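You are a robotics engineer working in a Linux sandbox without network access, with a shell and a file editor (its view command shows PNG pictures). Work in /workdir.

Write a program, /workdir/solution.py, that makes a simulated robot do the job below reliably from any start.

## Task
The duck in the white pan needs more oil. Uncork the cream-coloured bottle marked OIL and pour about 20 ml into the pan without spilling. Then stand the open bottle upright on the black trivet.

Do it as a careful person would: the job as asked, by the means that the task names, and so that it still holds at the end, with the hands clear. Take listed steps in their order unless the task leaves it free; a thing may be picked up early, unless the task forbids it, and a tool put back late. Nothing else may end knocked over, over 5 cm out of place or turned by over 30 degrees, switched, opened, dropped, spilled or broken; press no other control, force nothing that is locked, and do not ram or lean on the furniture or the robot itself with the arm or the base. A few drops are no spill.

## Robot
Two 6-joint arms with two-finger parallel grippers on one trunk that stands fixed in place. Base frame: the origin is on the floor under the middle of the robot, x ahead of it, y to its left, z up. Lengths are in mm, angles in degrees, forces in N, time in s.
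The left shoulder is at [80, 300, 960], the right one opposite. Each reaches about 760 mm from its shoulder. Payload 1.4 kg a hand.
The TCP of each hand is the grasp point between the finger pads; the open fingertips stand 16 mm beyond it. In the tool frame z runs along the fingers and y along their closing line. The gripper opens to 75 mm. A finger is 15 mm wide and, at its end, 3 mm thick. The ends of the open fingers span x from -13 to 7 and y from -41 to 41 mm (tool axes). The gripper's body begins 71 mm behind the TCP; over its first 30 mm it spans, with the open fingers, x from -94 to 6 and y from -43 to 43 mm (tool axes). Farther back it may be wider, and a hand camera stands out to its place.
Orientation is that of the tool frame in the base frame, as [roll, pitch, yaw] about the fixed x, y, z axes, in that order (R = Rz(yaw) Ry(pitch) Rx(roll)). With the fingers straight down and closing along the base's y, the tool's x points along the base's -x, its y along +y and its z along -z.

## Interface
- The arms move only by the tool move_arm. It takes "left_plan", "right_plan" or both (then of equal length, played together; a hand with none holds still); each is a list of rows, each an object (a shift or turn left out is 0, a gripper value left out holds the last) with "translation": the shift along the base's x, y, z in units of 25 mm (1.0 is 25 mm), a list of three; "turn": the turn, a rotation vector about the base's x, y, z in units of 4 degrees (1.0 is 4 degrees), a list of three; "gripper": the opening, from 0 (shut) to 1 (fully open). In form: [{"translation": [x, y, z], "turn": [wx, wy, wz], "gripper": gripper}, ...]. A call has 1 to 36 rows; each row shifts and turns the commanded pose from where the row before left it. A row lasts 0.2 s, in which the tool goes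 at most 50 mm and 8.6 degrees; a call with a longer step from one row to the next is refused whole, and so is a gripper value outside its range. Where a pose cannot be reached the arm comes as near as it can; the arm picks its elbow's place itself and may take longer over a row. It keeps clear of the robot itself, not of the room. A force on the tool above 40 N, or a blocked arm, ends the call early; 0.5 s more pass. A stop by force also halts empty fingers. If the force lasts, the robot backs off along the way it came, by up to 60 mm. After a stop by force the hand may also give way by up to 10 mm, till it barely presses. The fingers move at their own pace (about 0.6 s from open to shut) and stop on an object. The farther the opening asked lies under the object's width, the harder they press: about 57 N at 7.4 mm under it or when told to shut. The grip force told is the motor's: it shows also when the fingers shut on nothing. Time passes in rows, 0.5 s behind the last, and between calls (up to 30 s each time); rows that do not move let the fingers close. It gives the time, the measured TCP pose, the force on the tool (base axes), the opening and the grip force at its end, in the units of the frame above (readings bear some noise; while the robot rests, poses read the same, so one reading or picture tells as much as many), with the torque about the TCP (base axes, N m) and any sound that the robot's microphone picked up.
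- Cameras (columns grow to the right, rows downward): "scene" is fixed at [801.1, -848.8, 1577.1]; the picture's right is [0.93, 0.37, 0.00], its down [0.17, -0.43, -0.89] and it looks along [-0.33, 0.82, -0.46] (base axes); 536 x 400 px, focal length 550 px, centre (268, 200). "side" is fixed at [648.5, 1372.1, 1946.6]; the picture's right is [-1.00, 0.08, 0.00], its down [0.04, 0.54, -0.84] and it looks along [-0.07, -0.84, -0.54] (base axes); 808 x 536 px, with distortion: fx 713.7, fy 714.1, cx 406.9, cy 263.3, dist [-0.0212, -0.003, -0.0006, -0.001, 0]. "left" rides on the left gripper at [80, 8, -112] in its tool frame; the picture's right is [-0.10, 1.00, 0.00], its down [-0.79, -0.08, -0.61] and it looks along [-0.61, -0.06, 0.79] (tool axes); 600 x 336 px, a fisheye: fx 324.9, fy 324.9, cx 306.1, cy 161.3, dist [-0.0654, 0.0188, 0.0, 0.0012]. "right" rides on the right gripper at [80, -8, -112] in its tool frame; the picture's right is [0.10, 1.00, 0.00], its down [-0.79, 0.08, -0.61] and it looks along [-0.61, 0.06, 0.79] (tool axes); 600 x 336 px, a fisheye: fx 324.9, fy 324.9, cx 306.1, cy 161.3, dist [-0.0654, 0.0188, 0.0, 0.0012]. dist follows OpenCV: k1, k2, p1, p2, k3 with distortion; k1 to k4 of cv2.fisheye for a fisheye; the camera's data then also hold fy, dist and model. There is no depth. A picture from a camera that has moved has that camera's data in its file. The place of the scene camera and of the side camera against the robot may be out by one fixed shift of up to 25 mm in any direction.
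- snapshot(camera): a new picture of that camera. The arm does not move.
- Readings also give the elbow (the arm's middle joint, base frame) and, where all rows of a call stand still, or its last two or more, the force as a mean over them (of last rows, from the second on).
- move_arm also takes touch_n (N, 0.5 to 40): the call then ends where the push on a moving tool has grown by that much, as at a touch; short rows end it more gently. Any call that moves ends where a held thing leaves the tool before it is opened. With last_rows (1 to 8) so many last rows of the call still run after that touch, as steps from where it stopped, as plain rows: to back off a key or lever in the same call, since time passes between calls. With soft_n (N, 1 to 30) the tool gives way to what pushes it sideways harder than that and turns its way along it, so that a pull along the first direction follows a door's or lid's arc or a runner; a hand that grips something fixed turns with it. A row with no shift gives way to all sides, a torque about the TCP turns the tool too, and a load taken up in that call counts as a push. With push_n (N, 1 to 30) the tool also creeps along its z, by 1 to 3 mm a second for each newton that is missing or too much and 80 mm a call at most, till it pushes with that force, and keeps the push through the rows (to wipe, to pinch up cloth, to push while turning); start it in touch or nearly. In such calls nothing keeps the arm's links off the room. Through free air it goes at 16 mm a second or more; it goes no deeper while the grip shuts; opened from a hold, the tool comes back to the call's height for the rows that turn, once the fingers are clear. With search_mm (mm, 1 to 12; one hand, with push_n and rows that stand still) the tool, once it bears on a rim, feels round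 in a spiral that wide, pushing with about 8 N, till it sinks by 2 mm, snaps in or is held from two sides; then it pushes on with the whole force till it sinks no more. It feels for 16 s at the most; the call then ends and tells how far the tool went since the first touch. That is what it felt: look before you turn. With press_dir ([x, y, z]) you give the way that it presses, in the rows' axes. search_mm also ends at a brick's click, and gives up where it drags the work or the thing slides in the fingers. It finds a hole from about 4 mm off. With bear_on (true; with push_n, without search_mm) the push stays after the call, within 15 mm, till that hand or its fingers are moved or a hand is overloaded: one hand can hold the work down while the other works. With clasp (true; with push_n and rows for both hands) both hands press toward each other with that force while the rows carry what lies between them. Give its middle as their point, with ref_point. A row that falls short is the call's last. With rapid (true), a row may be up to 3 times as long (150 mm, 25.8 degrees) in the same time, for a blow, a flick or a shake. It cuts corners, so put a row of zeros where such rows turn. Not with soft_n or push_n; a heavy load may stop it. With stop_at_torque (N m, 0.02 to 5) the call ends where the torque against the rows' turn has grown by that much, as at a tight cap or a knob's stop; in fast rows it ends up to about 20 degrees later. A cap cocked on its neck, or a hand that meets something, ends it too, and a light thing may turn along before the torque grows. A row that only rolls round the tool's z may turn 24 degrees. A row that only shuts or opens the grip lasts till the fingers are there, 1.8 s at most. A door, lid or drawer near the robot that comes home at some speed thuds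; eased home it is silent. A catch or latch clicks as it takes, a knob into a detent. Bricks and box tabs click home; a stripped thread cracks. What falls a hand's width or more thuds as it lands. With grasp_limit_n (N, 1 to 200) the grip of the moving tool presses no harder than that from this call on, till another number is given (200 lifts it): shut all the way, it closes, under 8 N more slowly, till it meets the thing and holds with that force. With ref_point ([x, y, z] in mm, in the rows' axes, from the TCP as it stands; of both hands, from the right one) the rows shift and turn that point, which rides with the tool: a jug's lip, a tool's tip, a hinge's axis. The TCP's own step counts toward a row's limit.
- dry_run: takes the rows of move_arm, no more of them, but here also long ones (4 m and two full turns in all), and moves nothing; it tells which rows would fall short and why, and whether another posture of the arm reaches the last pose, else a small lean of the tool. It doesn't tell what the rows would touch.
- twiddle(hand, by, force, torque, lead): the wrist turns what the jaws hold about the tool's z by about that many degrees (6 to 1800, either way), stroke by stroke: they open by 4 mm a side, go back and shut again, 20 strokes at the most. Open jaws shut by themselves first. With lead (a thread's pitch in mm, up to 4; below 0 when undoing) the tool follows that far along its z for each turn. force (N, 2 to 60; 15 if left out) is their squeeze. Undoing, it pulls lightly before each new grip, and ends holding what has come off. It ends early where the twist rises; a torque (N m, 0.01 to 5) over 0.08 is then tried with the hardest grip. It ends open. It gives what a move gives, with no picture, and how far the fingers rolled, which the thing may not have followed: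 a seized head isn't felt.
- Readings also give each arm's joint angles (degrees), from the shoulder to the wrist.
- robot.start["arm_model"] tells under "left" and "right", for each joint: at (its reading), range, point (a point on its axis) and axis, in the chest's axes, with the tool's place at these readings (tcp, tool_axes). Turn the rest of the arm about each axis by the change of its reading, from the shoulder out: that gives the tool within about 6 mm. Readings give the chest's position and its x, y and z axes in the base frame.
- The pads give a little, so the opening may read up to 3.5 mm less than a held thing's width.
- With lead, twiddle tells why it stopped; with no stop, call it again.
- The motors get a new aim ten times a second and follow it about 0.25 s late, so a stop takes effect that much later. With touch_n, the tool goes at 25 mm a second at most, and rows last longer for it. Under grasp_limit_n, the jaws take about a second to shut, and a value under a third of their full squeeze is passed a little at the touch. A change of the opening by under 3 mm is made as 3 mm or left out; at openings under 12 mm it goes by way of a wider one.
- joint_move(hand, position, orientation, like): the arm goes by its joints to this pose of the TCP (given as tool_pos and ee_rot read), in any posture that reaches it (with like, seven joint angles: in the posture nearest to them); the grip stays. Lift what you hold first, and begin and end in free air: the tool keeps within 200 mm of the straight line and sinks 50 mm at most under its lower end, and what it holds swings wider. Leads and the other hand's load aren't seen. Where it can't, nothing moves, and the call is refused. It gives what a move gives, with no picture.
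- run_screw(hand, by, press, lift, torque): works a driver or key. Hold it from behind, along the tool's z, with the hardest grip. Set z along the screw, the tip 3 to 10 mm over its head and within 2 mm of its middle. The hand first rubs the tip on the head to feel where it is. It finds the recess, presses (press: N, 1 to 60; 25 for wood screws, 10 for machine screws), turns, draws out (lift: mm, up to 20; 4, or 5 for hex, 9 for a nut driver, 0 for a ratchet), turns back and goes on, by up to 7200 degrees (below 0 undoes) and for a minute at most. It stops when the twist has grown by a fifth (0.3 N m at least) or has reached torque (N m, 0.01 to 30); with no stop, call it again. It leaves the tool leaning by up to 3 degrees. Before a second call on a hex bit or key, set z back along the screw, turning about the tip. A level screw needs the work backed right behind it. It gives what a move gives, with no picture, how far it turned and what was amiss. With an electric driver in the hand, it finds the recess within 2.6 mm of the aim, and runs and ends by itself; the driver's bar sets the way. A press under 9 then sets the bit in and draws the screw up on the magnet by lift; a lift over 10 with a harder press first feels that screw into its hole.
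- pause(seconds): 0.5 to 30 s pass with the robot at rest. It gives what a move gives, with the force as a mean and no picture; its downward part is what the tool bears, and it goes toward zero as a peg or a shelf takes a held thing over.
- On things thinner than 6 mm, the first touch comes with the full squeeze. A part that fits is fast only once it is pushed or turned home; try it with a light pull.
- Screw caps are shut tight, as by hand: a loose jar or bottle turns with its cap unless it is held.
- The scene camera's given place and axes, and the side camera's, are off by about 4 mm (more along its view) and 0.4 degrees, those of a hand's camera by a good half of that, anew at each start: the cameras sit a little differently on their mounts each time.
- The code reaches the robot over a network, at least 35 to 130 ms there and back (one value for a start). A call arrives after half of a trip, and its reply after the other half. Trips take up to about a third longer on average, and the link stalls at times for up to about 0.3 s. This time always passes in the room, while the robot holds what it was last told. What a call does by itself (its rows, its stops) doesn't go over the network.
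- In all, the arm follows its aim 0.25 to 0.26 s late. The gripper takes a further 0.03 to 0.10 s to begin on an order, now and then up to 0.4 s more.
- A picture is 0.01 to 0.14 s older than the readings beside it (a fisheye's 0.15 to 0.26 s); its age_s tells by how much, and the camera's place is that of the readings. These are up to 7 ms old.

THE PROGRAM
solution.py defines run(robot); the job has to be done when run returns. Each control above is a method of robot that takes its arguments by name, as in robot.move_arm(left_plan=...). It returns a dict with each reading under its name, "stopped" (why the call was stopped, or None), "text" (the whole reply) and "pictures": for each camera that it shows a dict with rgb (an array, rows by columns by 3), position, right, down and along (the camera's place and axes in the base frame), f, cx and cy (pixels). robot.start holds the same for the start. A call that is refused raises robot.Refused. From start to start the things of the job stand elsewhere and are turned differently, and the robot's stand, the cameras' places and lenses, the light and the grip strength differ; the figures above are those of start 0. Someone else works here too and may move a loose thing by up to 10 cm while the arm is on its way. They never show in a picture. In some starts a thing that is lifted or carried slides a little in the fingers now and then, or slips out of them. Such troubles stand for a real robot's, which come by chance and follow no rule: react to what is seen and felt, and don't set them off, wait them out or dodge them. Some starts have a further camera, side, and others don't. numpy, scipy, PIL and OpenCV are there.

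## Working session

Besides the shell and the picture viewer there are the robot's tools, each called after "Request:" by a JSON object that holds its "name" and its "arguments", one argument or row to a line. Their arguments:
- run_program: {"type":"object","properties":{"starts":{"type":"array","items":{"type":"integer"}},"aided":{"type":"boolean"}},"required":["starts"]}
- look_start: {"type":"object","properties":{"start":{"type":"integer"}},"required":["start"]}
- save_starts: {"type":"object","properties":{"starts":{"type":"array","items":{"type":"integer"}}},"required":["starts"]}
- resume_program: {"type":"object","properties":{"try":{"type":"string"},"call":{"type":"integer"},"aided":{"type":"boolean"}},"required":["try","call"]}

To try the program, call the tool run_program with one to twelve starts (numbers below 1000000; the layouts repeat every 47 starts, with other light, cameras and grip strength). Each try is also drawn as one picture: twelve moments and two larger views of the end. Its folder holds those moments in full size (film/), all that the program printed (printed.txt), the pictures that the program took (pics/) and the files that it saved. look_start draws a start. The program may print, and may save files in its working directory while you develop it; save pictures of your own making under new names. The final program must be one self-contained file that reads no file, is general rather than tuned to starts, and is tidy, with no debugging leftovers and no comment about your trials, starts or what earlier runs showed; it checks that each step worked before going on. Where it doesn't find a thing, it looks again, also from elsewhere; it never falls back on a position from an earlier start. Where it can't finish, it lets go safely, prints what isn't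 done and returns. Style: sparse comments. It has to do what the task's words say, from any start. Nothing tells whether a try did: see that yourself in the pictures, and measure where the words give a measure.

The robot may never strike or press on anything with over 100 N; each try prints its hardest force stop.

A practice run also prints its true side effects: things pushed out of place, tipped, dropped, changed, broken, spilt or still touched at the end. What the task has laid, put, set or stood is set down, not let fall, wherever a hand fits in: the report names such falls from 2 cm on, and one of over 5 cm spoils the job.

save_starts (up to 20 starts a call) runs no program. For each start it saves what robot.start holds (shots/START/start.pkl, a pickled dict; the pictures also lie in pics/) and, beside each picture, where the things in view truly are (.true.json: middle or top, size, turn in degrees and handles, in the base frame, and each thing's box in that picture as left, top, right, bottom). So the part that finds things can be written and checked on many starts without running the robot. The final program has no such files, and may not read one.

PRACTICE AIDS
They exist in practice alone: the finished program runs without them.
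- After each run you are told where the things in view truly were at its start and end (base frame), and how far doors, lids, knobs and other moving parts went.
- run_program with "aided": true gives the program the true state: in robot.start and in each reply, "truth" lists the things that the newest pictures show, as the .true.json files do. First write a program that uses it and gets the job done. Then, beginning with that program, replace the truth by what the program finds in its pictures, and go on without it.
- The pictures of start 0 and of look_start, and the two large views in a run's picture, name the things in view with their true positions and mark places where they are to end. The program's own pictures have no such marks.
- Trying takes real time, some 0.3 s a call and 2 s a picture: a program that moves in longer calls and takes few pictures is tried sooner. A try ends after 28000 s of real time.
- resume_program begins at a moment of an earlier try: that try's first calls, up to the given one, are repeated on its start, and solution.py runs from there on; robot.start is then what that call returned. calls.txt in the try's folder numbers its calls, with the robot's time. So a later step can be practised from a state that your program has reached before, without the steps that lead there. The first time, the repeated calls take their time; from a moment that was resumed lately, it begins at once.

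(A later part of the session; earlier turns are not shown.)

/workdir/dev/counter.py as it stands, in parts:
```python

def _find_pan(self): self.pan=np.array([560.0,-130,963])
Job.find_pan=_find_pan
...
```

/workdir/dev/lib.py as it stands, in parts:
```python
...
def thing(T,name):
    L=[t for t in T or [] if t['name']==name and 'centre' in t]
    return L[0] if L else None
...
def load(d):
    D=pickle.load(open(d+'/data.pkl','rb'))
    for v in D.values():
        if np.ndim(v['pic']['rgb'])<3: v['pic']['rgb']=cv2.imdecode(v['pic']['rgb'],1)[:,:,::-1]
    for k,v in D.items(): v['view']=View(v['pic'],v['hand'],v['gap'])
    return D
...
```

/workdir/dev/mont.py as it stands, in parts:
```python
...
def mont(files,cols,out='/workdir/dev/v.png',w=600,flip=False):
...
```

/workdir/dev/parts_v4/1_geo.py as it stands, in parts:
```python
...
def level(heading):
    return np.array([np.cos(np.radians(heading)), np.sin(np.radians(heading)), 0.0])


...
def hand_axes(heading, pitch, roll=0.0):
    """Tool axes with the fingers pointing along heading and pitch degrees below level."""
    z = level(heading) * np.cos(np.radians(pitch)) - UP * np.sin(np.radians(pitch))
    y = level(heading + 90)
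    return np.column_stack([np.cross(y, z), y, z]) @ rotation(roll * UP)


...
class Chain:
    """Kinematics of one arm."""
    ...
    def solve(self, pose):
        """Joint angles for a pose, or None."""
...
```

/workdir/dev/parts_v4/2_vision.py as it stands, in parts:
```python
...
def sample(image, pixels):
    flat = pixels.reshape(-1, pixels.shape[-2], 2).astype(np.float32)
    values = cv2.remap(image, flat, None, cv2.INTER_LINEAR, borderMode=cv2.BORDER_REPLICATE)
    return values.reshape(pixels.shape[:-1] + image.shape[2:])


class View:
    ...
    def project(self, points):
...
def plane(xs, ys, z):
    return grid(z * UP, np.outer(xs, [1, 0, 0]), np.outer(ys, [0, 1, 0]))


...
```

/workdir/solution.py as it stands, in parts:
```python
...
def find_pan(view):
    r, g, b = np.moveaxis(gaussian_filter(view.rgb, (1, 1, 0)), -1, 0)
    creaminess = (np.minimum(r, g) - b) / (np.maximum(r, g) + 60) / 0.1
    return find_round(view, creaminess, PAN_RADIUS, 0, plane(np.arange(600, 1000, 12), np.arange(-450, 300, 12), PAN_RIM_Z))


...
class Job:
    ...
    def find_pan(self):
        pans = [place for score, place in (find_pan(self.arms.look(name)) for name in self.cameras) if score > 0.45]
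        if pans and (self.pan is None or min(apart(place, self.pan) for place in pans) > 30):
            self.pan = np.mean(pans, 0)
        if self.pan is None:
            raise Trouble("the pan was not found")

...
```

View /workdir/runs/042_start20/film.png

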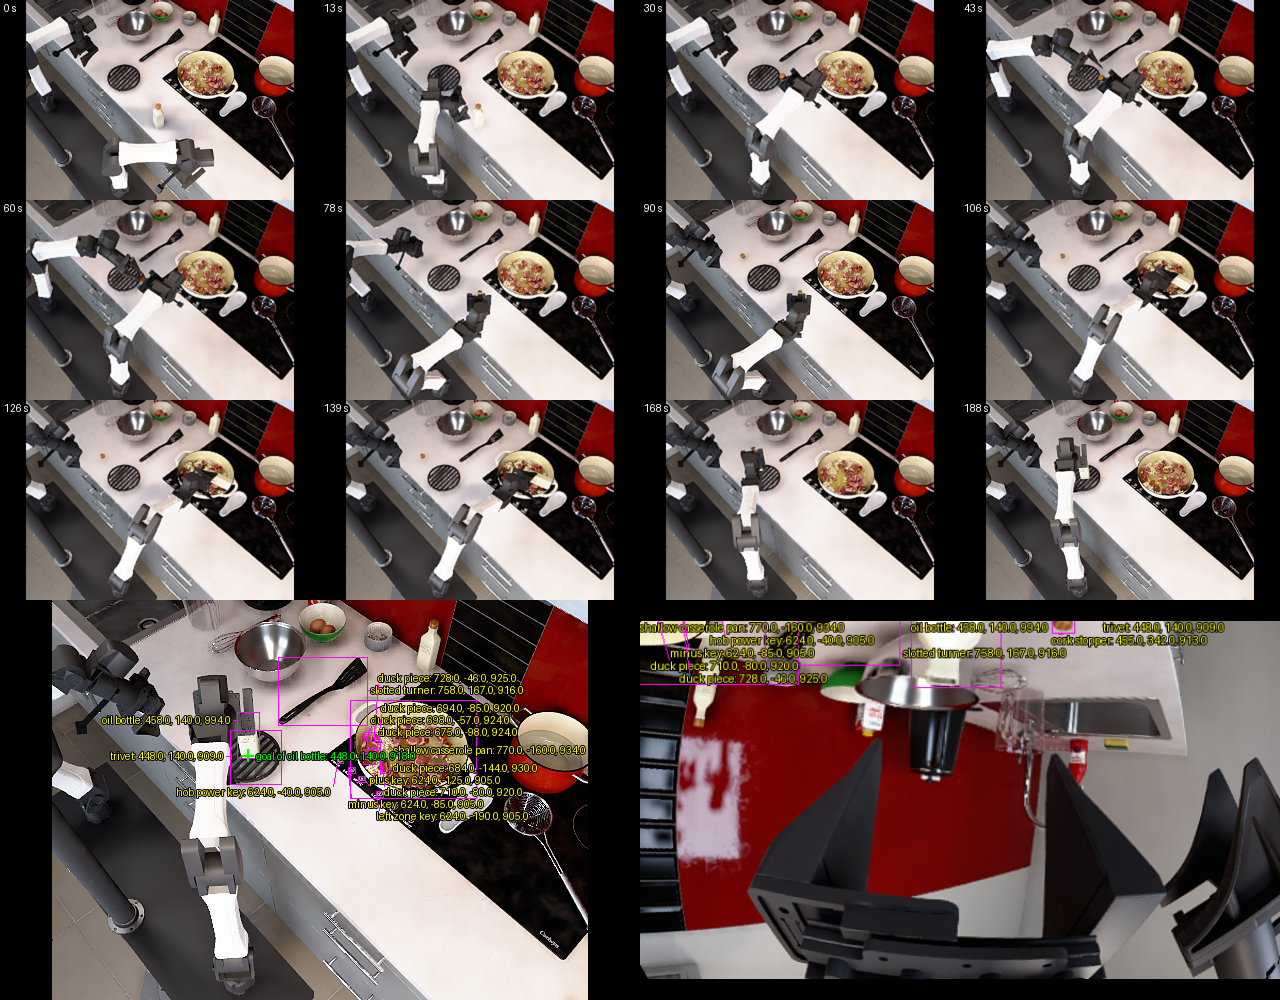

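```bash
cd /workdir && ls runs/042_start20 runs/042_start20/film; ls runs/042_start20/pics | wc -l; tail -60 runs/042_start20/log.txt | cut -c1-210; cat dev/mont.py
```

```text
runs/042_start20:
calls.txt
data.pkl
film
film.png
log.txt
pics
printed.txt
solution.py

runs/042_start20/film:
00_0s.png
01_13s.png
02_30s.png
03_43s.png
04_60s.png
05_78s.png
06_90s.png
07_106s.png
08_126s.png
09_139s.png
10_168s.png
11_188s.png
374
 164.2 < pour None
 164.2 > stand_on_trivet
 164.2 > check_hold
 164.2   see measure_held 175 right (0.506 <[81.7 -0.6 21.9] z[-56.4   0.1] h-90>) true [716.0, -243.0, 1084.0] -85.0 7
 164.2 < check_hold None
 164.2 > find_trivet
 164.2   see find_trivet 176 left (0.932 [438.  142.7 889. ]) 
 164.2 < find_trivet None
 164.2 > land
 168.3    ! None ['heard: thud']
 168.3      right 14/1 [ 430.4  135.4 1098.6] head 49 pitch 11.7 gap 48.5 F [-4.3, -6.3, -5.3] q [50. 16. 93. -7. 91. -3.] [ 5.  5. 27.]
 168.3 > check_hold
 168.3   see measure_held 177 right (0.513 <[82.2 -0.4 22.3] z[-56.4   0.4] h-90>) true [422.0, 141.0, 1088.0] -37.0 4
 168.3 < check_hold None
 170.3      right 6/1 [ 431.5  141.9 1035.3] head 49 pitch 9.9 gap 48.3 F [0.4, -0.7, 0.1] q [ 50.  20. 104. -24.  91.  -3.] [ 3.  5. 18.]
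 171.5      right 3/1 [ 429.5  140.7 1028. ] head 50 pitch 10.4 gap 48.3 F [0.4, 1.1, -0.3] q [ 51.  20. 105. -25.  91.  -3.] [ 3.  5. 17.]
 171.5 > miss <[438.2 142.6 943.3] z[-2.9  2.6] h-40>
 171.5   see find_trivet 178 left (0.793 [438.9 141.8 889.3]) true [448.0, 140.0, 909.0] -170.0 0
 171.5   see measure_open 178 left (0.438 <[409.1 150.1 922.1] z[-2.5 -0.2] h-36>) true [422.0, 144.0, 1012.0] -37.0 3
 171.5 < miss ([29.8 -8.3 -0. ] <[409.1 150.1 922.1] z[-2.5 -0.2] h-36>)
 173.6      right 4/1 [ 455.   133.9 1020.4] head 47 pitch 10.9 gap 48.3 F [-3.3, -4.5, -2.3] q [ 48.  23. 102. -24.  91.  -3.] [ 7.  5. 24.]
 174.6      right 2/1 [ 459.2  134.5 1028. ] head 47 pitch 10.7 gap 48.3 F [-3.4, -3.0, -2.1] q [ 48.  24. 100. -23.  91.  -3.] [ 7.  3. 23.]
 174.6 > miss <[467.7 135.6 943.3] z[-2.6  3. ] h-42>
 174.6   see find_trivet 179 left (0.825 [438.4 142.3 889.8]) true [448.0, 140.0, 909.0] -170.0 0
 174.6   see measure_open 179 left (0.440 <[438.  143.  918.8] z[-1.1  0.4] h-38>) true [451.0, 140.0, 1012.0] -39.0 3
 174.6 < miss ([ 0.4 -0.6 -0. ] <[438.  143.  918.8] z[-1.1  0.4] h-38>)
 174.6 > lower_bottle
 174.6 > lower right 130
 176.0      right 1/1 [ 459.5  135.1 1023.9] head 47 pitch 11.2 gap 48.3 F [-1.8, -1.9, -0.7] q [ 48.  24. 100. -23.  91.  -3.] [ 7.  3. 21.]
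 176.8      right 1/1 [ 460.   135.3 1021.3] head 47 pitch 10.6 gap 48.3 F [0.2, 0.9, 0.9] q [ 48.  24. 101. -25.  91.  -3.] [ 6.  2. 17.]
 177.5      right 1/1 [ 459.5  134.  1013.7] head 47 pitch 10.8 gap 48.3 F [-0.2, 0.7, 0.4] q [ 48.  25. 102. -26.  91.  -3.] [ 6.  3. 19.]
 178.3      right 1/1 [ 460.5  134.6 1010.8] head 47 pitch 10.3 gap 48.3 F [-0.3, -0.1, 1.2] q [ 48.  25. 103. -27.  91.  -3.] [ 5.  3. 16.]
 179.0      right 1/1 [ 460.3  134.6 1010.7] head 47 pitch 9.4 gap 48.3 F [-1.0, -0.6, 1.6] q [ 48.  25. 104. -29.  91.  -3.] [ 4.  3. 10.]
 179.9      right 1/1 [ 460.   134.6 1010.4] head 47 pitch 9.2 gap 48.3 F [-1.1, -0.4, 2.1] q [ 48.  25. 104. -30.  91.  -3.] [4. 3. 4.]
 179.9 < lower None
 179.9 < lower_bottle None
 179.9 > miss <[470.  137.4 925.9] z[-3.6  1.8] h-43>
 179.9   see find_trivet 180 left (0.819 [437.9 142.4 890. ]) true [448.0, 140.0, 909.0] -170.0 0
 179.9   see measure_open 180 left (0.471 <[445.4 141.7 897.1] z[-1.  -1.1] h-40>) true [452.0, 139.0, 996.0] -39.0 4
 179.9 < miss ([-7.5  0.7 -0. ] <[445.4 141.7 897.1] z[-1.  -1.1] h-40>)
 179.9 < land True
 179.9 > release_bottle
 181.3      right 1/1 [ 459.5  134.9 1009.9] head 47 pitch 9.3 gap 48.3 F [-1.6, -1.7, 2.9] q [ 48.  25. 104. -30.  91.  -3.] [ 2. -0. -9.]
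 181.3 > grip right 75
 182.5 < grip 75.000
 182.5 < release_bottle (<[469.5 137.6 925.4] z[-3.6  1.9] h-43> 46.811)
 182.5 > withdraw <[469.5 137.6 925.4] z[-3.6  1.9] h-43> 46.811
 183.8      right 4/1 [ 444.2  117.5 1018.9] head 46 pitch 20.8 gap 75.0 F [0.1, -1.6, -2.5] q [48. 21. 97. -7. 92. -4.] [-0.  2. 10.]
 185.4      right 5/1 [ 418.5   98.3 1078.4] head 45 pitch 29.5 gap 75.0 F [1.1, -0.5, -2.3] q [49. 17. 82. 21. 94. -2.] [-1.  0. 11.]
 186.8      right 4/1 [ 394.    77.4 1139.2] head 44 pitch 38.0 gap 75.0 F [-3.6, -6.6, -6.5] q [50. 22. 54. 52. 95. -2.] [ 1.  1. -0.]
 186.8 < withdraw None
 186.8 > miss <[469.5 137.6 925.4] z[-3.6  1.9] h-43> left
 186.8   see find_trivet 181 left (0.808 [437.4 142.9 890.2]) true [448.0, 140.0, 909.0] -170.0 0
 186.8   see measure_open 181 left (0.556 <[442.  143.6 900.7] z[-1.5  1.6] h-39>) true [458.0, 140.0, 994.0] -39.0 0
 186.8 < miss ([-4.5 -0.6 -0. ] <[442.  143.6 900.7] z[-1.5  1.6] h-39>)
 186.8 > miss <[469.5 137.6 925.4] z[-3.6  1.9] h-43> right
 186.8   see find_trivet 182 right (0.151 [768.2 575.5 839. ]) true [448.0, 140.0, 909.0] -170.0 0
 186.8   see measure_open 182 right (0.491 <[477.1 125.5 917.4] z[-0.5  3.2] h-43>) true [458.0, 140.0, 994.0] -39.0 0
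 186.8 < miss (None <[477.1 125.5 917.4] z[-0.5  3.2] h-43>)
 186.8 < stand_on_trivet None
import sys,cv2,numpy as np,os
def mont(files,cols,out='/workdir/dev/v.png',w=600,flip=False):
    ims=[]
    for f in files:
        im=cv2.imread(f) if isinstance(f,str) else f
        if flip and isinstance(f,str) and ('left' in f or 'right' in f): im=im[::-1,::-1]
        im=cv2.resize(im,(w,int(im.shape[0]*w/im.shape[1])),interpolation=cv2.INTER_CUBIC).copy()
        if isinstance(f,str): cv2.putText(im,os.path.basename(f)[:-4],(5,18),0,0.55,(0,255,0),2)
        ims.append(im)
    rows=[]
    for i in range(0,len(ims),cols):
        r=ims[i:i+cols];H=max(x.shape[0] for x in r)
        r=[cv2.copyMakeBorder(x,0,H-x.shape[0],0,0,0) for x in r]+[np.zeros((H,w,3),np.uint8)]*(cols-len(r))
        rows.append(np.hstack(r))
    cv2.imwrite(out,np.vstack(rows))
if __name__=='__main__':
    mont(sys.argv[3:],int(sys.argv[1]),w=int(sys.argv[2]),flip=True)
```

```bash
cd /workdir && ls runs/042_start20/pics | grep png | tail -22 | tr '\n' ' '; python - <<'EOF'
import sys; sys.path.insert(0,'dev')
from mont import mont
import cv2
F=['00_0s','06_90s','09_139s','10_168s','11_188s']
ims=[cv2.imread('runs/042_start20/film/%s.png'%f) for f in F]
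print(ims[0].shape)
H,W=ims[0].shape[:2]
mont([im[int(H*.2):int(H*.6),int(W*.52):int(W*.85)] for im in ims],3,w=520)
EOF
```

```text
269_right.png 270_right.png 271_right.png 272_right.png 275_right.png 276_right.png 277_right.png 278_right.png 279_right.png 280_right.png 281_right.png 282_right.png 283_right.png 284_right.png 289_right.png 290_left.png 293_right.png 296_left.png 299_left.png 307_left.png 313_left.png 314_right.png (400, 640, 3)
```

View /workdir/dev/v.png

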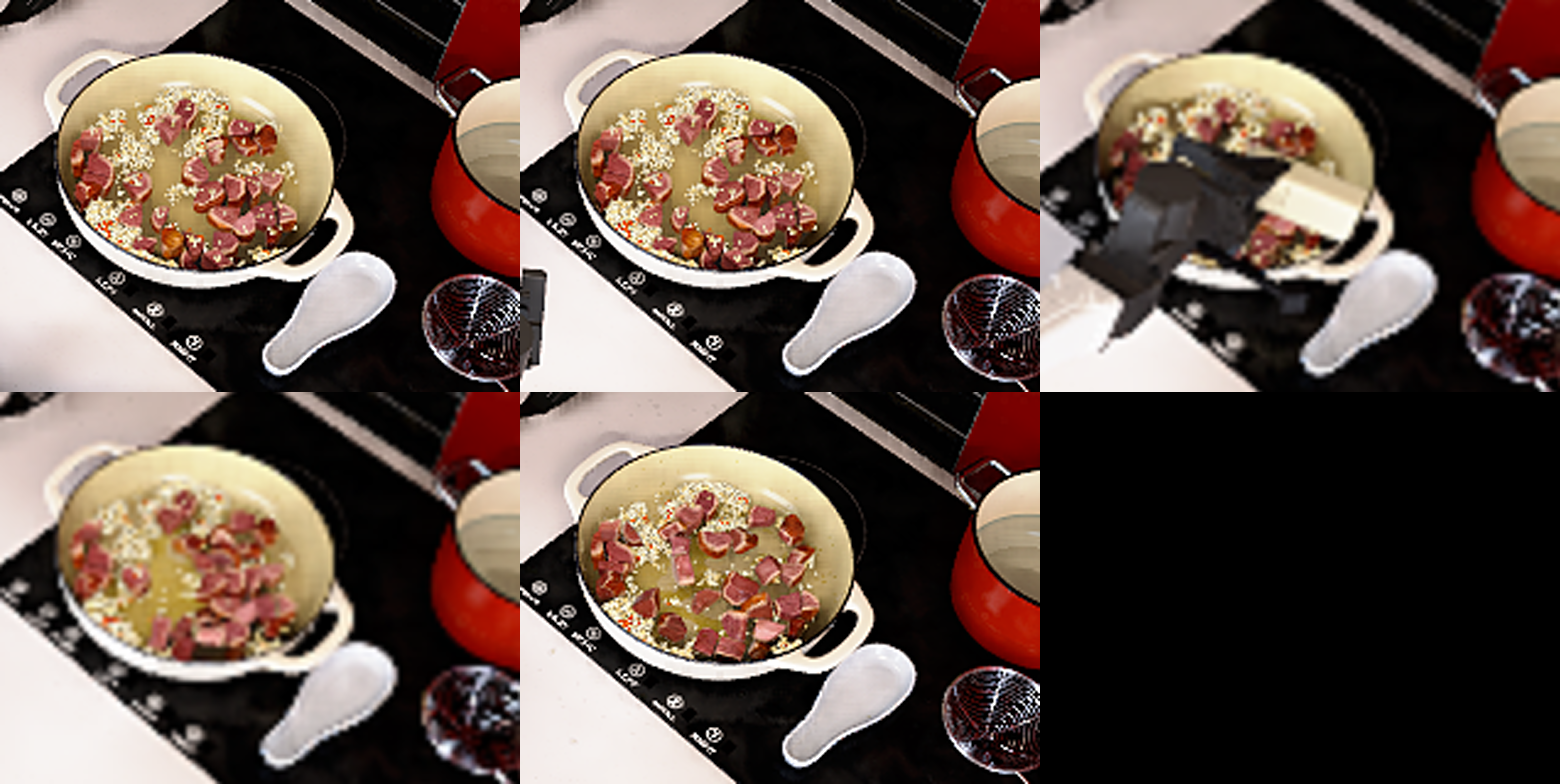

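```bash
cd /workdir/dev && cat > t30.py <<'EOF'
from lib import *
import re
ims=[]
for d in sorted(glob.glob('/workdir/runs/0[34]*')):
    if not os.path.exists(d+'/log.txt'): continue
    L=open(d+'/log.txt').read()
    if 'flicker' not in L or '_find_pan' in open(d+'/solution.py').read(): continue
    fl=[l for l in L.split('\n') if 'flicker' in l]
    m=re.search(r'true \[(.*?)\] (\S+)',fl[-1])
    pan=re.findall(r'see find_pan.*true \[(.*?)\]',L)
    th=[float(l[:6]) for l in L.split('\n') if 'thud' in l]
    D=pickle.load(open(d+'/data.pkl','rb'))
    b=[v['bottle'] for v in D.values() if 'bottle' in v][-1]
    lip=None
    if m and pan:
        c=np.array(eval(m.group(1))); p=np.array(eval(pan[0])); lip=c+76*b[1][:,2]-p*[1,1,0]
    print(os.path.basename(d),'lip rel',lip,'pour end',fl[-1][:6],'thuds',th,'end',L.strip().split('\n')[-1][:6])
    f=sorted(glob.glob(d+'/film/*.png'))[-1]; im=cv2.imread(f)
    cv2.putText(im,os.path.basename(d),(330,20),0,0.6,(0,255,0),2)
    ims.append(im[:260,280:560])
mont(ims,5,w=380)
EOF
python t30.py
```

```text
032_start0 lip rel [ -35.1  -20.1 1025.3] pour end  166.5 thuds [] end  166.5
032_start11 lip rel [ -45.6  -19.  1029.7] pour end  170.5 thuds [] end  170.5
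032_start6 lip rel [ -45.4  -29.5 1025.4] pour end  173.8 thuds [] end  173.8
034_start15 lip rel [ -31.    -6.7 1010.6] pour end  227.4 thuds [237.6, 246.4] end  248.6
034_start7 lip rel [ -40.6  -17.7 1007.5] pour end  154.3 thuds [] end  183.5
036_start10 lip rel [ -24.2  -38.7 1024.4] pour end  244.9 thuds [] end  291.4
036_start15 lip rel [ -45.4    1.  1020.7] pour end  171.9 thuds [] end  202.5
036_start18 lip rel [ -58.4  -28.7 1019.8] pour end  184.1 thuds [] end  218.4
036_start21 lip rel [ -49.7  -38.2 1012.3] pour end  153.8 thuds [] end  183.3
041_start10 lip rel [-40.  -38.  993.8] pour end  234.8 thuds [] end  267.4
041_start15 lip rel [ -64.3   -4.4 1031.8] pour end  216.2 thuds [] end  249.5
041_start19 lip rel [ -63.   -62.9 1024.6] pour end  237.8 thuds [245.4, 248.9, 252.9, 259.2, 262.4, 264.1, 268.3] end  268.3
041_start20 lip rel [ -66.5  -24.2 1024.4] pour end  241.5 thuds [251.7, 260.3, 270.6] end  270.6
042_start10 lip rel [-46.7 -39.5 991. ] pour end  169.0 thuds [186.1] end  200.6
042_start19 lip rel [ -55.3  -61.6 1021.1] pour end  206.9 thuds [217.1, 220.9] end  238.3
042_start20 lip rel [ -72.6  -20.4 1036.3] pour end  154.1 thuds [168.3] end  186.8
042_start22 lip rel [ -51.5  -26.6 1039.2] pour end  170.5 thuds [] end  242.0
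```

View /workdir/dev/v.png

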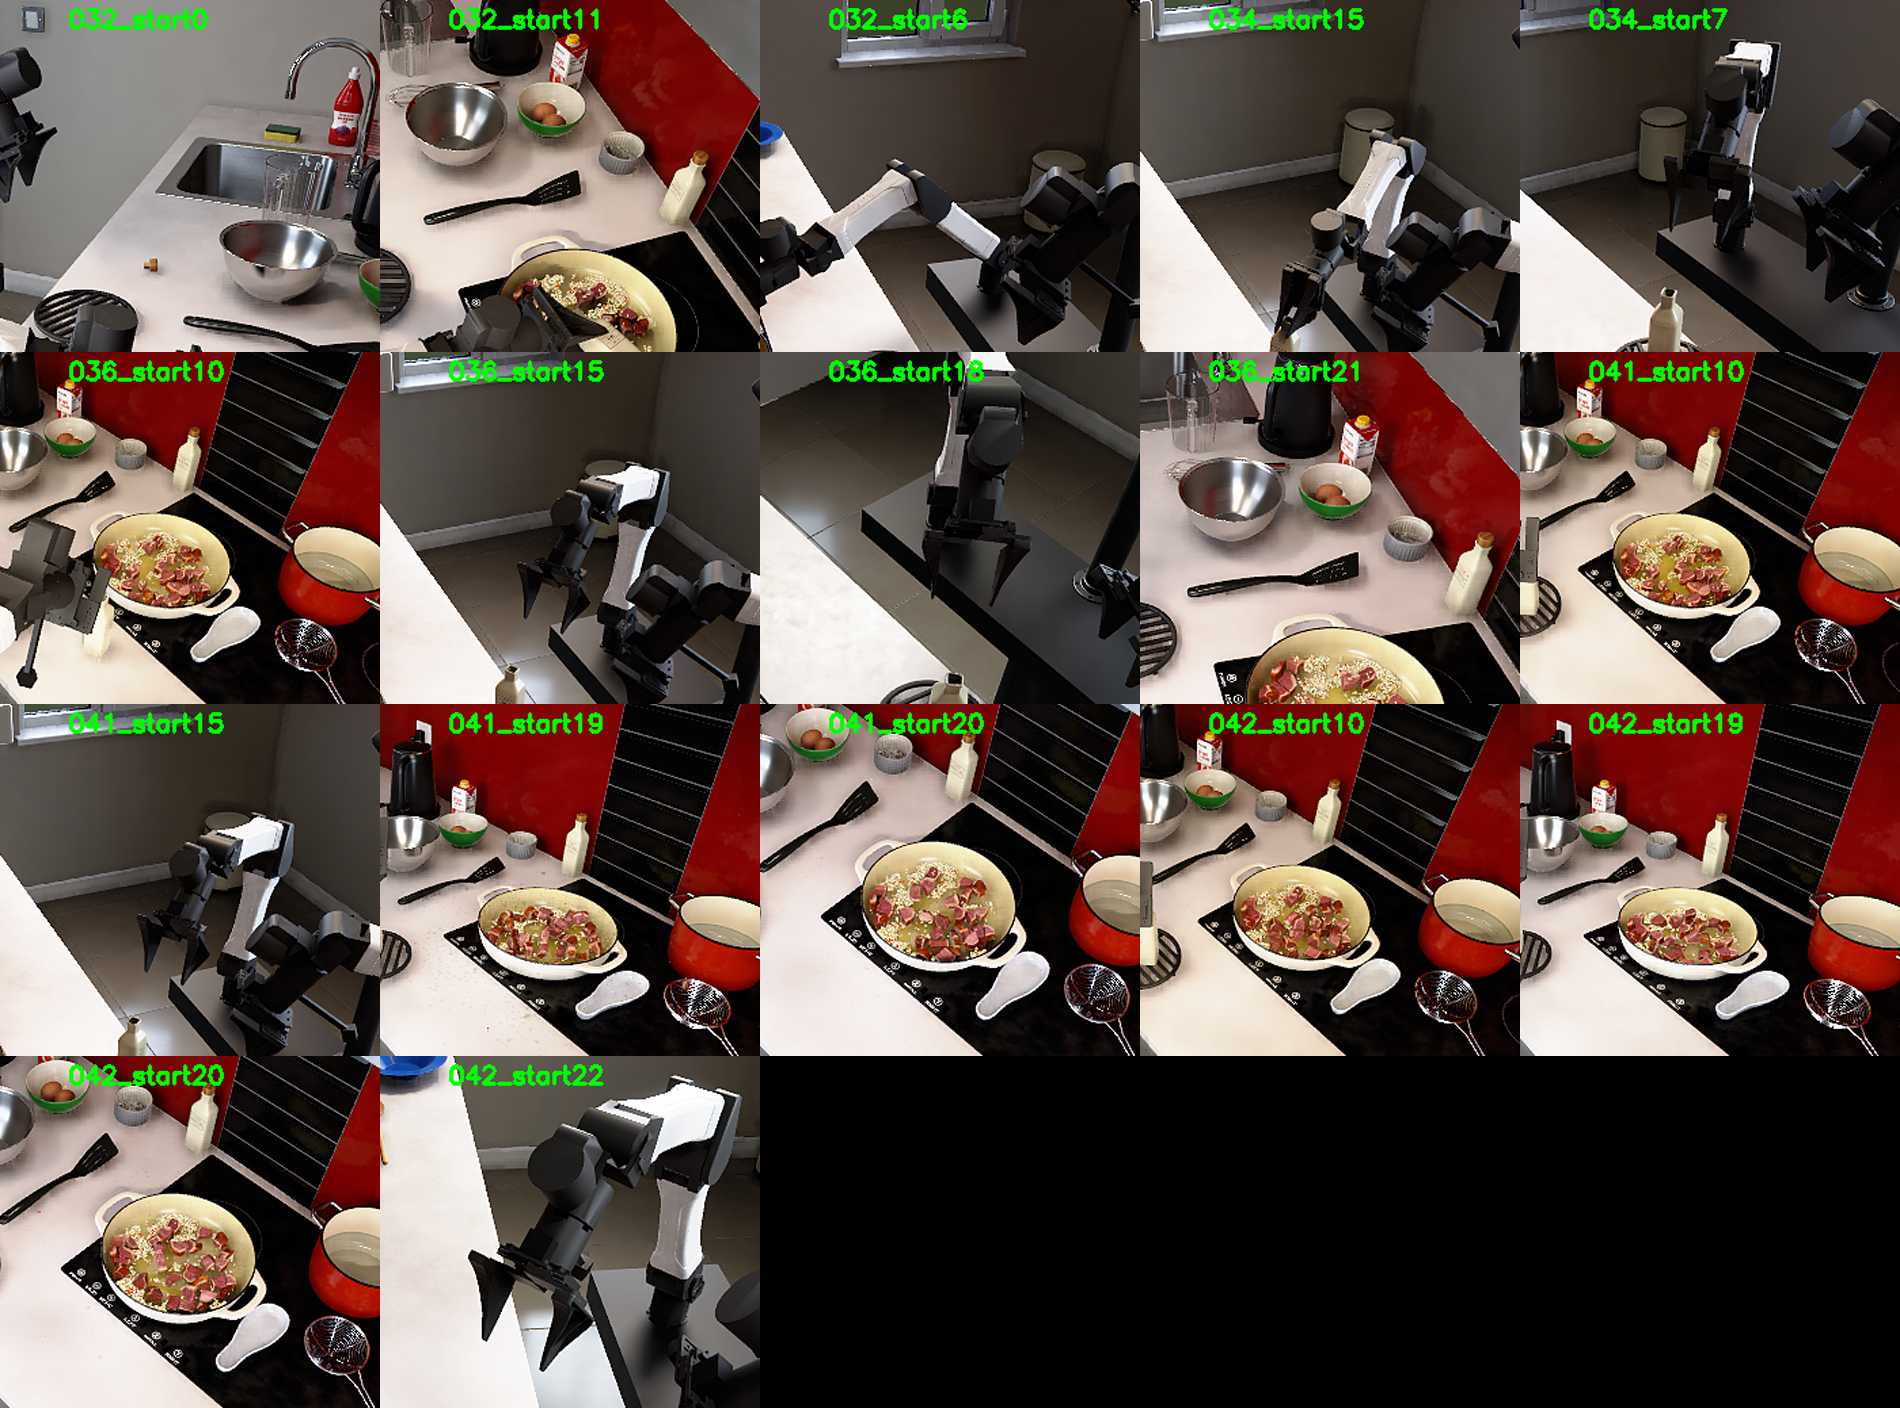

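```bash
cd /workdir/dev && cat > t31.py <<'EOF'
from lib import *
P={}
for f in sorted(glob.glob('/workdir/shots/*/pics/*.true.json')):
    T=json.load(open(f)); T=T if isinstance(T,list) else T.get('things',T)
    pan=thing(T,'shallow casserole pan')
    if not pan: continue
    for t in T:
        if 'duck' in t['name'] and 'centre' in t:
            k=tuple((np.array(t['centre'])-np.array(pan['centre'])*[1,1,0]).round()); P.setdefault(k,[]).append((pan['centre'][0],t.get('size')))
for k in sorted(P): print(k,len(P[k]),P[k][0])
print(T[0].keys(), pan)
ims=[]
for run,n in (('042_start20',None),('042_start22',None),('042_start10',None)):
    D=load('/workdir/runs/'+run)
    for k,v in D.items():
        if v['camera'] in('scene','side') and any(c[0]=='find_pan' for c in v['calls']):
            pan=thing(v['truth'],'shallow casserole pan')
            if not pan: continue
            s=np.arange(160,-160,-0.5)
            pts=np.array(pan['centre'])*[1,1,0]+plane(s,s,925)
            im=sample(v['view'].rgb,v['view'].project(pts))[:,:,::-1].astype(np.uint8).copy()
            for x in range(-150,151,50):
                cv2.line(im,(0,320-2*x),(640,320-2*x),(255,255,255),1); cv2.line(im,(320-2*x,0),(320-2*x,640),(255,255,255),1)
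            for col,L in (((0,0,255),[(-63,-63),(-66,-24),(-47,-40),(-55,-62),(-73,-20)]),((0,255,0),[(-41,-18),(-45,1),(-58,-29),(-50,-38),(-40,-38),(-64,-4),(-51,-27)])):
                for x,y in L: cv2.circle(im,(320-2*y,320-2*x),5,col,-1)
            ims.append(im)
            if v['camera']=='side': break
mont(ims[:6],3,w=600)
EOF
python t31.py
```

```text
(np.float64(-105.0), np.float64(-26.0), np.float64(921.0)) 20 (820.0, [22.0, 25.0, 23.0])
(np.float64(-102.0), np.float64(64.0), np.float64(924.0)) 8 (770.0, [25.0, 32.0, 28.0])
(np.float64(-90.0), np.float64(-80.0), np.float64(921.0)) 20 (820.0, [32.0, 19.0, 22.0])
(np.float64(-85.0), np.float64(3.0), np.float64(919.0)) 16 (820.0, [30.0, 38.0, 19.0])
(np.float64(-79.0), np.float64(66.0), np.float64(920.0)) 8 (770.0, [33.0, 23.0, 21.0])
(np.float64(-72.0), np.float64(103.0), np.float64(924.0)) 8 (770.0, [30.0, 31.0, 28.0])
dict_keys(['name', 'centre', 'size', 'yaw', 'tilt', 'foot_top_z', 'box']) {'name': 'shallow casserole pan', 'centre': [820.0, -210.0, 934.0], 'size': [374.0, 305.0, 58.0], 'yaw': -90.0, 'tilt': 0, 'foot_top_z': [905.0, 963.0], 'handles': [[828.0, -390.0, 958.0], [811.0, -30.0, 958.0]], 'box': [195, 224, 344, 386]}
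```

View /workdir/dev/v.png

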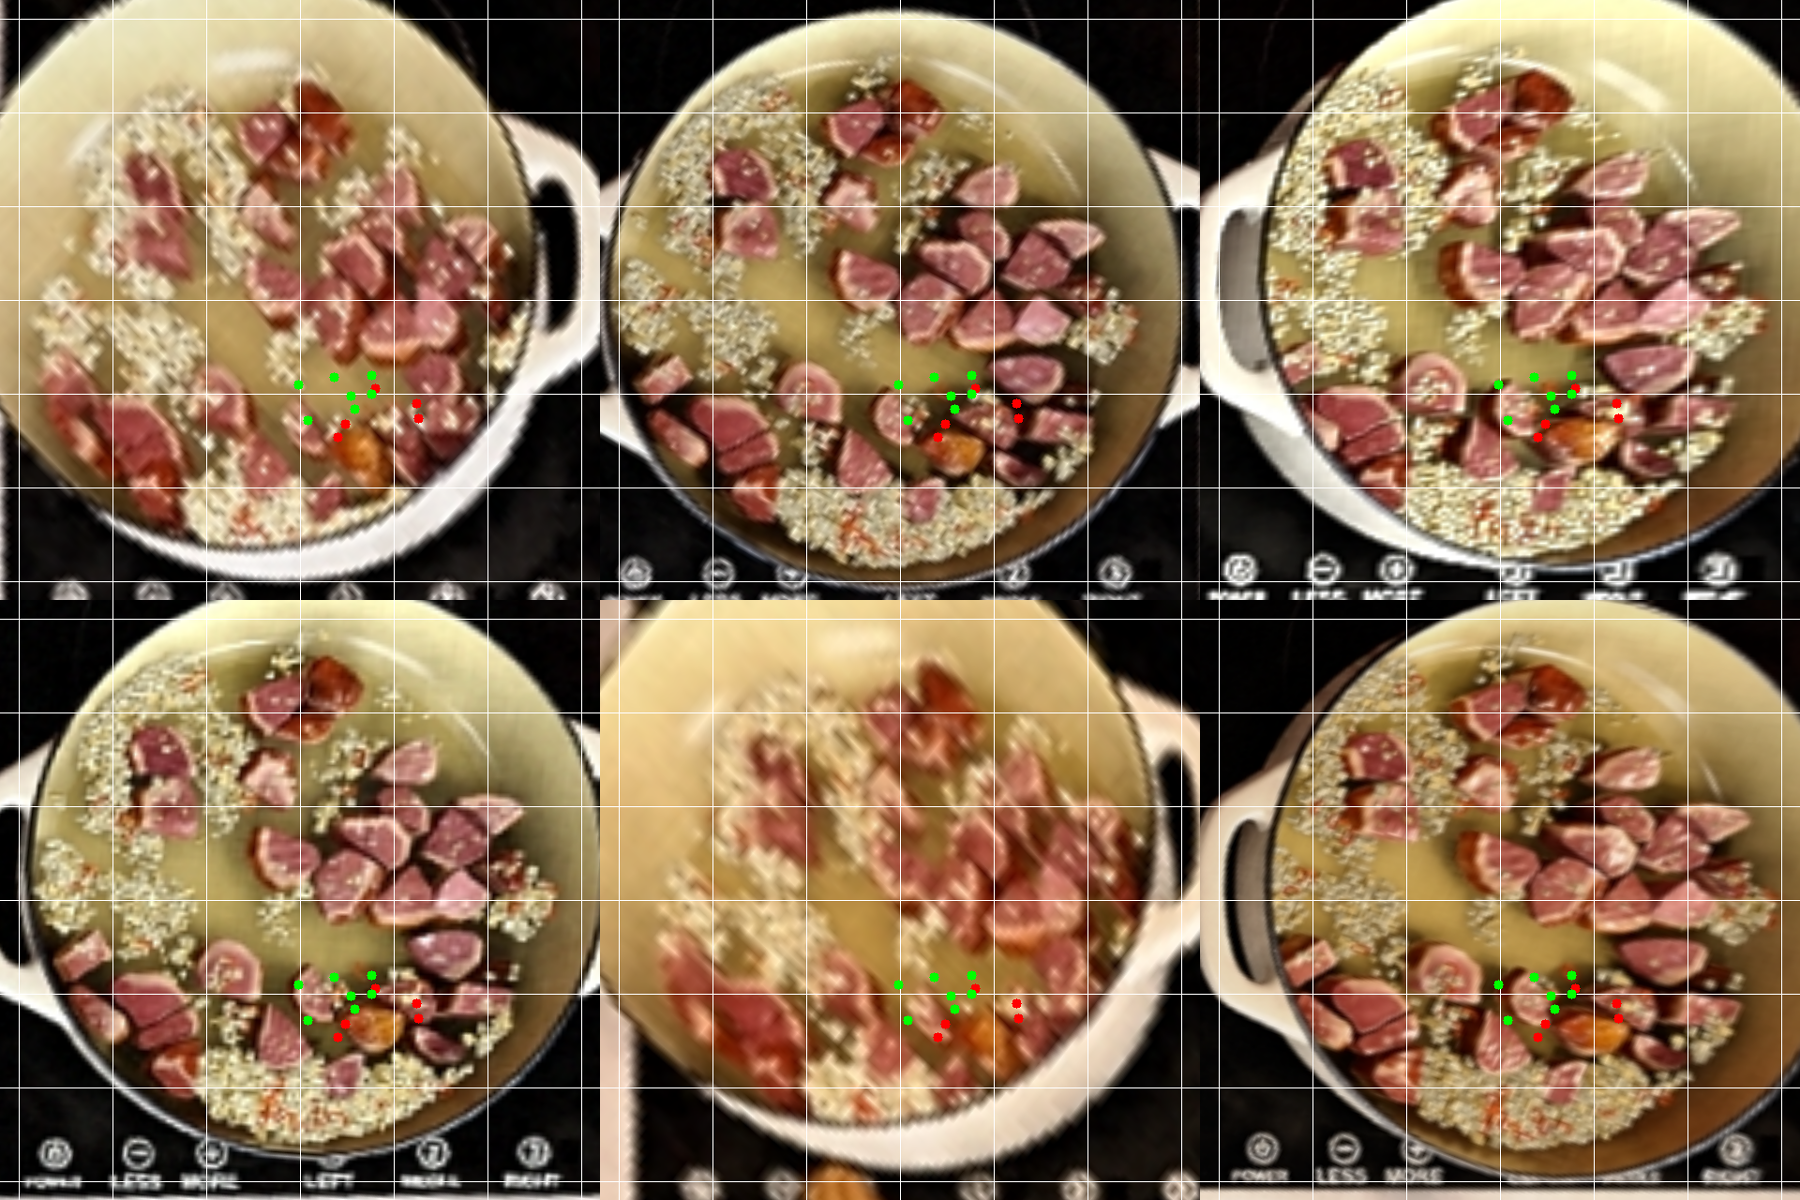

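```bash
cd /workdir/dev && cat > t32.py <<'EOF'
from lib import *
S=pickle.load(open('/workdir/shots/0/start.pkl','rb'))
c=Chain(S,'right'); print(c.points,c.axes,c.tool[0],c.limits,c.zero,sep='\n')
lip=np.array([-66,0,-11.])
for z in (1020,1040,1060):
  for twist in (0,10,20,30):
    out=[]
    for d in (690,700,710,720,730,740,750):
        R=hand_axes(20-twist,14,-88); p=c.shoulder*[1,1,0]+d*level(20)-R@lip; p[2]=z
        q=c.solve((p,R)); out.append('-' if q is None else '%d:%.0f/%.0f/%.0f'%(d,q[1],q[2],q[3]))
    print(z,twist,out)
EOF
python t32.py; cd ..; for s in 10 19 20 22; do grep -B1 flicker runs/042_start$s/log.txt | tail -3 | cut -c1-200; done; grep -B3 -A6 "blocked" runs/042_start10/log.txt | cut -c1-200
```

```text
[[  59.9 -299.9  919.2]
 [  76.1 -311.7  960.1]
 [  81.6 -315.7 1224. ]
 [ 281.1 -461.8 1274.1]
 [ 312.5 -484.8 1199.8]
 [ 280.3 -461.3 1164.8]]
[[ 0.   0.   1. ]
 [ 0.6  0.8  0. ]
 [ 0.6  0.8  0. ]
 [ 0.6  0.8  0. ]
 [-0.8  0.6  0. ]
 [-0.   0.  -1. ]]
[ 235.4 -460.6 1034.1]
[[-148.  173.]
 [ -88.  118.]
 [   2.  175.]
 [ -88.   88.]
 [   2.  178.]
 [-118.  118.]]
[-36.2   1.5  90.8  88.1  90.1 -35.9]
1020 0 ['690:50/66/-12', '700:52/61/-9', '710:55/55/-7', '720:59/49/-4', '730:63/41/0', '740:69/29/6', '-']
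1020 10 ['690:49/67/-12', '700:52/62/-9', '710:55/56/-7', '720:58/50/-4', '730:62/42/-0', '740:68/32/5', '-']
1020 20 ['690:50/65/-10', '700:53/60/-7', '710:56/54/-5', '720:60/47/-1', '730:64/38/3', '740:72/24/10', '-']
1020 30 ['690:53/59/-5', '700:56/53/-2', '710:60/46/1', '720:64/37/5', '730:72/22/13', '-', '-']
1040 0 ['690:49/63/-8', '700:52/58/-5', '710:55/52/-3', '720:59/45/1', '730:64/35/5', '-', '-']
1040 10 ['690:48/64/-8', '700:51/59/-6', '710:54/53/-3', '720:58/46/0', '730:62/37/4', '740:70/22/12', '-']
1040 20 ['690:49/62/-6', '700:52/57/-3', '710:56/50/-0', '720:60/42/3', '730:65/32/8', '-', '-']
1040 30 ['690:52/56/-1', '700:56/49/2', '710:60/41/6', '720:65/31/11', '-', '-', '-']
1060 0 ['690:48/60/-4', '700:51/54/-1', '710:55/48/2', '720:59/39/6', '730:66/27/12', '-', '-']
1060 10 ['690:47/61/-4', '700:50/55/-1', '710:54/49/2', '720:58/41/5', '730:64/29/11', '-', '-']
1060 20 ['690:49/58/-2', '700:52/52/1', '710:56/45/4', '720:60/36/8', '730:69/20/16', '-', '-']
1060 30 ['690:52/52/3', '700:56/45/7', '710:61/35/11', '720:71/16/21', '-', '-', '-']
 169.0      right 2/1 [ 738.4 -163.4 1027.4] head 13 pitch 18.1 gap 42.6 F [-2.7, -0.9, -2.4] q [ 16.  47.  66.  -5.  93. -96.] 
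 169.0   flicker 185 t  tilt 93.0 [43, 35, 35, 33] true [758.0, -167.0, 995.0] 90 read [ 747.3 -165.2 1026.3]
 169.0   flicker 190 t  tilt 93.0 [31, 40, 30, 32] true [758.0, -167.0, 995.0] 90 read [ 747.3 -165.2 1026.3]
 206.9      right 2/0 [ 738.3 -124.9 1034.5] head 16 pitch 14.6 gap 48.6 F [4.8, 1.6, -1.7] q [ 19.  49.  64.  -9.  92. -93.] 
 206.9   flicker 174 t  tilt 89.9 [36, 57, 52, 27] true [755.0, -136.0, 1021.0] 89 read [ 755.  -138.2 1034.3]
 206.9   flicker 179 t  tilt 89.9 [68, 38, 27, 37] true [755.0, -136.0, 1021.0] 89 read [ 755.  -138.2 1034.3]
 154.1      right 2/0 [ 719.6 -241.5 1036.3] head 7 pitch 14.1 gap 48.5 F [1.8, -0.8, 0.2] q [ 10.  39.  82. -17.  93. -97.] [ 3. -1. 26.]
 154.1   flicker 165 t  tilt 95.1 [18, 17, 20, 20] true [722.0, -252.0, 1043.0] 92 read [ 729.4 -246.1 1035.8]
 154.1   flicker 170 t  tilt 95.1 [40, 35, 28, 27] true [722.0, -252.0, 1043.0] 92 read [ 729.4 -246.1 1035.8]
 170.5      right 2/0 [ 734.2 -205.  1049. ] head 10 pitch 13.4 gap 42.7 F [7.5, 1.7, -1.7] q [ 12.  43.  72. -11.  93. -89.] [-1. -1. 46.]
 170.5   flicker 175 t  tilt 86.0 [56, 58, 57, 32] true [749.0, -206.0, 1034.0] 87 read [ 743.3 -207.1 1048.5]
 170.5   flicker 180 t  tilt 86.0 [29, 44, 19, 38] true [749.0, -206.0, 1034.0] 87 read [ 743.3 -207.1 1048.5]
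  97.4   flicker 20 t  tilt 76.9 [4, 3, 4, 3] true [759.0, -172.0, 1025.0] 75 read [ 747.8 -168.  1058. ]
  99.6      right 2/0 [ 738.2 -166.1 1060.8] head 11 pitch 13.9 gap 42.6 F [8.9, 1.8, -1.0] q [ 16.  46.  62.  -4.  95. -78.] [-1. -0. 48.]
  99.6   flicker 25 t  tilt 77.2 [3, 3, 3, 3] true [758.0, -172.0, 1026.0] 75 read [ 746.9 -168.5 1059.1]
 102.1    ! stopped in row 2 (right hand): the arm was blocked; the commanded pose is now the measured one ['stopped in row 2 (right hand): the arm was blocked; the commanded pose is now the measured 
 102.1      right 2/0 [ 734.5 -166.7 1039.5] head 11 pitch 17.7 gap 42.6 F [-0.1, 0.3, -1.5] q [ 16.  46.  62.  -1.  94. -78.] 
 103.3      right 3/1 [ 737.8 -166.2 1050.2] head 11 pitch 15.5 gap 42.6 F [1.4, 0.8, -1.4] q [ 16.  46.  62.  -3.  94. -79.] 
 104.9   flicker 30 t  tilt 77.3 [3, 3, 4, 4] true [757.0, -172.0, 1017.0] 75 read [ 746.4 -168.4 1048. ]
 106.8      right 2/0 [ 738.5 -165.8 1052.1] head 11 pitch 15.1 gap 42.6 F [1.8, 0.4, -1.2] q [ 16.  47.  62.  -3.  94. -79.] 
 106.8   flicker 35 t  tilt 77.7 [3, 3, 3, 3] true [758.0, -172.0, 1019.0] 76 read [ 747.2 -168.2 1050.3]
 108.7      right 2/0 [ 738.4 -165.9 1051.9] head 11 pitch 15.1 gap 42.6 F [-5.5, -1.9, -2.7] q [ 16.  47.  62.  -3.  94. -79.] 
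--
 161.8      right 2/0 [ 740.3 -164.  1042.8] head 13 pitch 15.8 gap 42.6 F [-0.1, 1.0, -2.9] q [ 16.  47.  65.  -6.  93. -93.] 
 161.8   flicker 175 t  tilt 90.2 [8, 16, 11, 12] true [760.0, -167.0, 1010.0] 88 read [ 749.2 -165.9 1041.8]
 161.8   flicker 180 t  tilt 90.2 [26, 25, 6, 31] true [760.0, -167.0, 1010.0] 88 read [ 749.2 -165.9 1041.8]
 165.2    ! stopped in row 2 (right hand): the arm was blocked; the commanded pose is now the measured one ['stopped in row 2 (right hand): the arm was blocked; the commanded pose is now the measured 
 165.2      right 2/3 [ 736.6 -163.1 1020.9] head 13 pitch 19.5 gap 42.6 F [-1.2, -1.0, -2.0] q [ 16.  47.  66.  -4.  92. -95.] 
 166.4      right 3/1 [ 737.7 -163.7 1025.3] head 13 pitch 18.4 gap 42.6 F [-10.3, -3.3, -2.5] q [ 16.  47.  66.  -5.  93. -96.] 
 169.0      right 2/1 [ 738.4 -163.4 1027.4] head 13 pitch 18.1 gap 42.6 F [-2.7, -0.9, -2.4] q [ 16.  47.  66.  -5.  93. -96.] 
 169.0   flicker 185 t  tilt 93.0 [43, 35, 35, 33] true [758.0, -167.0, 995.0] 90 read [ 747.3 -165.2 1026.3]
 169.0   flicker 190 t  tilt 93.0 [31, 40, 30, 32] true [758.0, -167.0, 995.0] 90 read [ 747.3 -165.2 1026.3]
 175.6 < dose None
```

```bash
cd /workdir/dev && cat > t33.py <<'EOF'
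from lib import *
ims=[]
for run in ('042_start10','042_start19','042_start20'):
    D=load('/workdir/runs/'+run)
    f=min(v['first'] for v in D.values() if 'first' in v)
    I=[k for k in D if k<f and D[k]['camera']=='right'][-2:]+[max(v['first'] for v in D.values() if 'first' in v)]
    for k in I: ims.append(D[k]['view'].rgb[::-1,::-1,::-1].astype(np.uint8))
mont(ims,3,w=600)
EOF
python t33.py; cd ..; for s in 10 20 22; do awk '/> tip_over_pan/{p=1} /> dose/{p=0} p' runs/042_start$s/log.txt | grep "right [0-9]" | cut -c1-200; echo; done
```

```text
  86.2      right 10/1 [ 687.2 -183.5 1118.3] head 11 pitch 14.3 gap 42.6 F [-10.6, -3.2, -6.7] q [11. 34. 61. 10. 90. -5.] [ 4.  2. 23.]
  88.3      right 4/1 [ 698.3 -179.4 1108.4] head 10 pitch 14.5 gap 42.6 F [-5.0, -1.8, -3.6] q [11. 37. 57. 10. 91. -3.] [ 4.  3. 25.]
  93.1      right 21/1 [ 740.4 -165.5 1054. ] head 15 pitch 17.7 gap 42.6 F [0.8, 0.0, -1.3] q [ 15.  47.  57.   3.  89. -77.] [ 3.  2. 28.]
  94.7      right 5/1 [ 740.8 -163.9 1046.3] head 12 pitch 15.2 gap 42.6 F [6.2, 0.7, -0.9] q [ 16.  48.  61.  -3.  94. -78.] [ 0.  0. 41.]
  96.2      right 4/1 [ 740.1 -165.5 1051.6] head 11 pitch 14.8 gap 42.6 F [13.4, 3.1, -2.6] q [ 16.  47.  61.  -3.  94. -78.] [-1. -0. 49.]
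  97.4      right 3/1 [ 739.1 -165.6 1059.7] head 11 pitch 13.9 gap 42.6 F [8.3, 1.9, -3.3] q [ 16.  46.  61.  -4.  95. -78.] [-2. -1. 49.]

  93.4      right 11/1 [ 716. -243. 1095.] head 5 pitch 14.7 gap 48.5 F [-14.8, -2.4, -7.9] q [ 6. 39. 57.  8. 91. -6.] [ 5.  2. 26.]
  95.2      right 4/1 [ 717.7 -242.6 1090.2] head 5 pitch 14.1 gap 48.5 F [2.2, 0.0, 0.3] q [ 6. 39. 58.  7. 91. -4.] [ 5.  0. 23.]
  96.2      right 2/1 [ 717.9 -244.  1087.2] head 5 pitch 14.2 gap 48.5 F [1.3, 0.5, -1.0] q [ 5. 39. 59.  6. 90. -4.] [ 4. -1. 24.]
 101.0      right 21/1 [ 717.4 -247.  1033. ] head 9 pitch 17.5 gap 48.5 F [2.5, -0.2, 0.3] q [  8.  39.  77.  -8.  89. -77.] [ 5.  2. 26.]
 102.5      right 5/1 [ 718.1 -244.1 1038.7] head 5 pitch 14.0 gap 48.5 F [0.6, -0.2, 0.2] q [ 10.  39.  79. -14.  94. -79.] [ 4.  2. 23.]

 101.5      right 11/1 [ 707.4 -216.6 1102. ] head 7 pitch 14.1 gap 42.7 F [-12.4, -2.3, -7.3] q [ 8. 37. 59.  8. 91.  1.] [ 5.  3. 27.]
 103.4      right 4/1 [ 718.2 -211.8 1094. ] head 7 pitch 14.6 gap 42.7 F [-9.4, -1.2, -5.8] q [ 8. 41. 54. 10. 91.  4.] [ 5.  3. 29.]
 108.2      right 21/1 [ 736.1 -206.  1029.6] head 12 pitch 18.6 gap 42.7 F [7.5, 1.4, -0.8] q [ 11.  45.  64.  -1.  89. -70.] [ 2.  1. 42.]
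 109.8      right 5/1 [ 735.  -207.3 1037.5] head 9 pitch 15.0 gap 42.7 F [8.4, 1.7, -2.3] q [ 12.  44.  68.  -7.  94. -72.] [ 0.  1. 50.]
 111.0      right 3/1 [ 734.2 -207.1 1045.6] head 8 pitch 13.8 gap 42.7 F [8.0, 1.0, -2.5] q [ 12.  44.  68.  -8.  95. -72.] [-1.  1. 50.]
```

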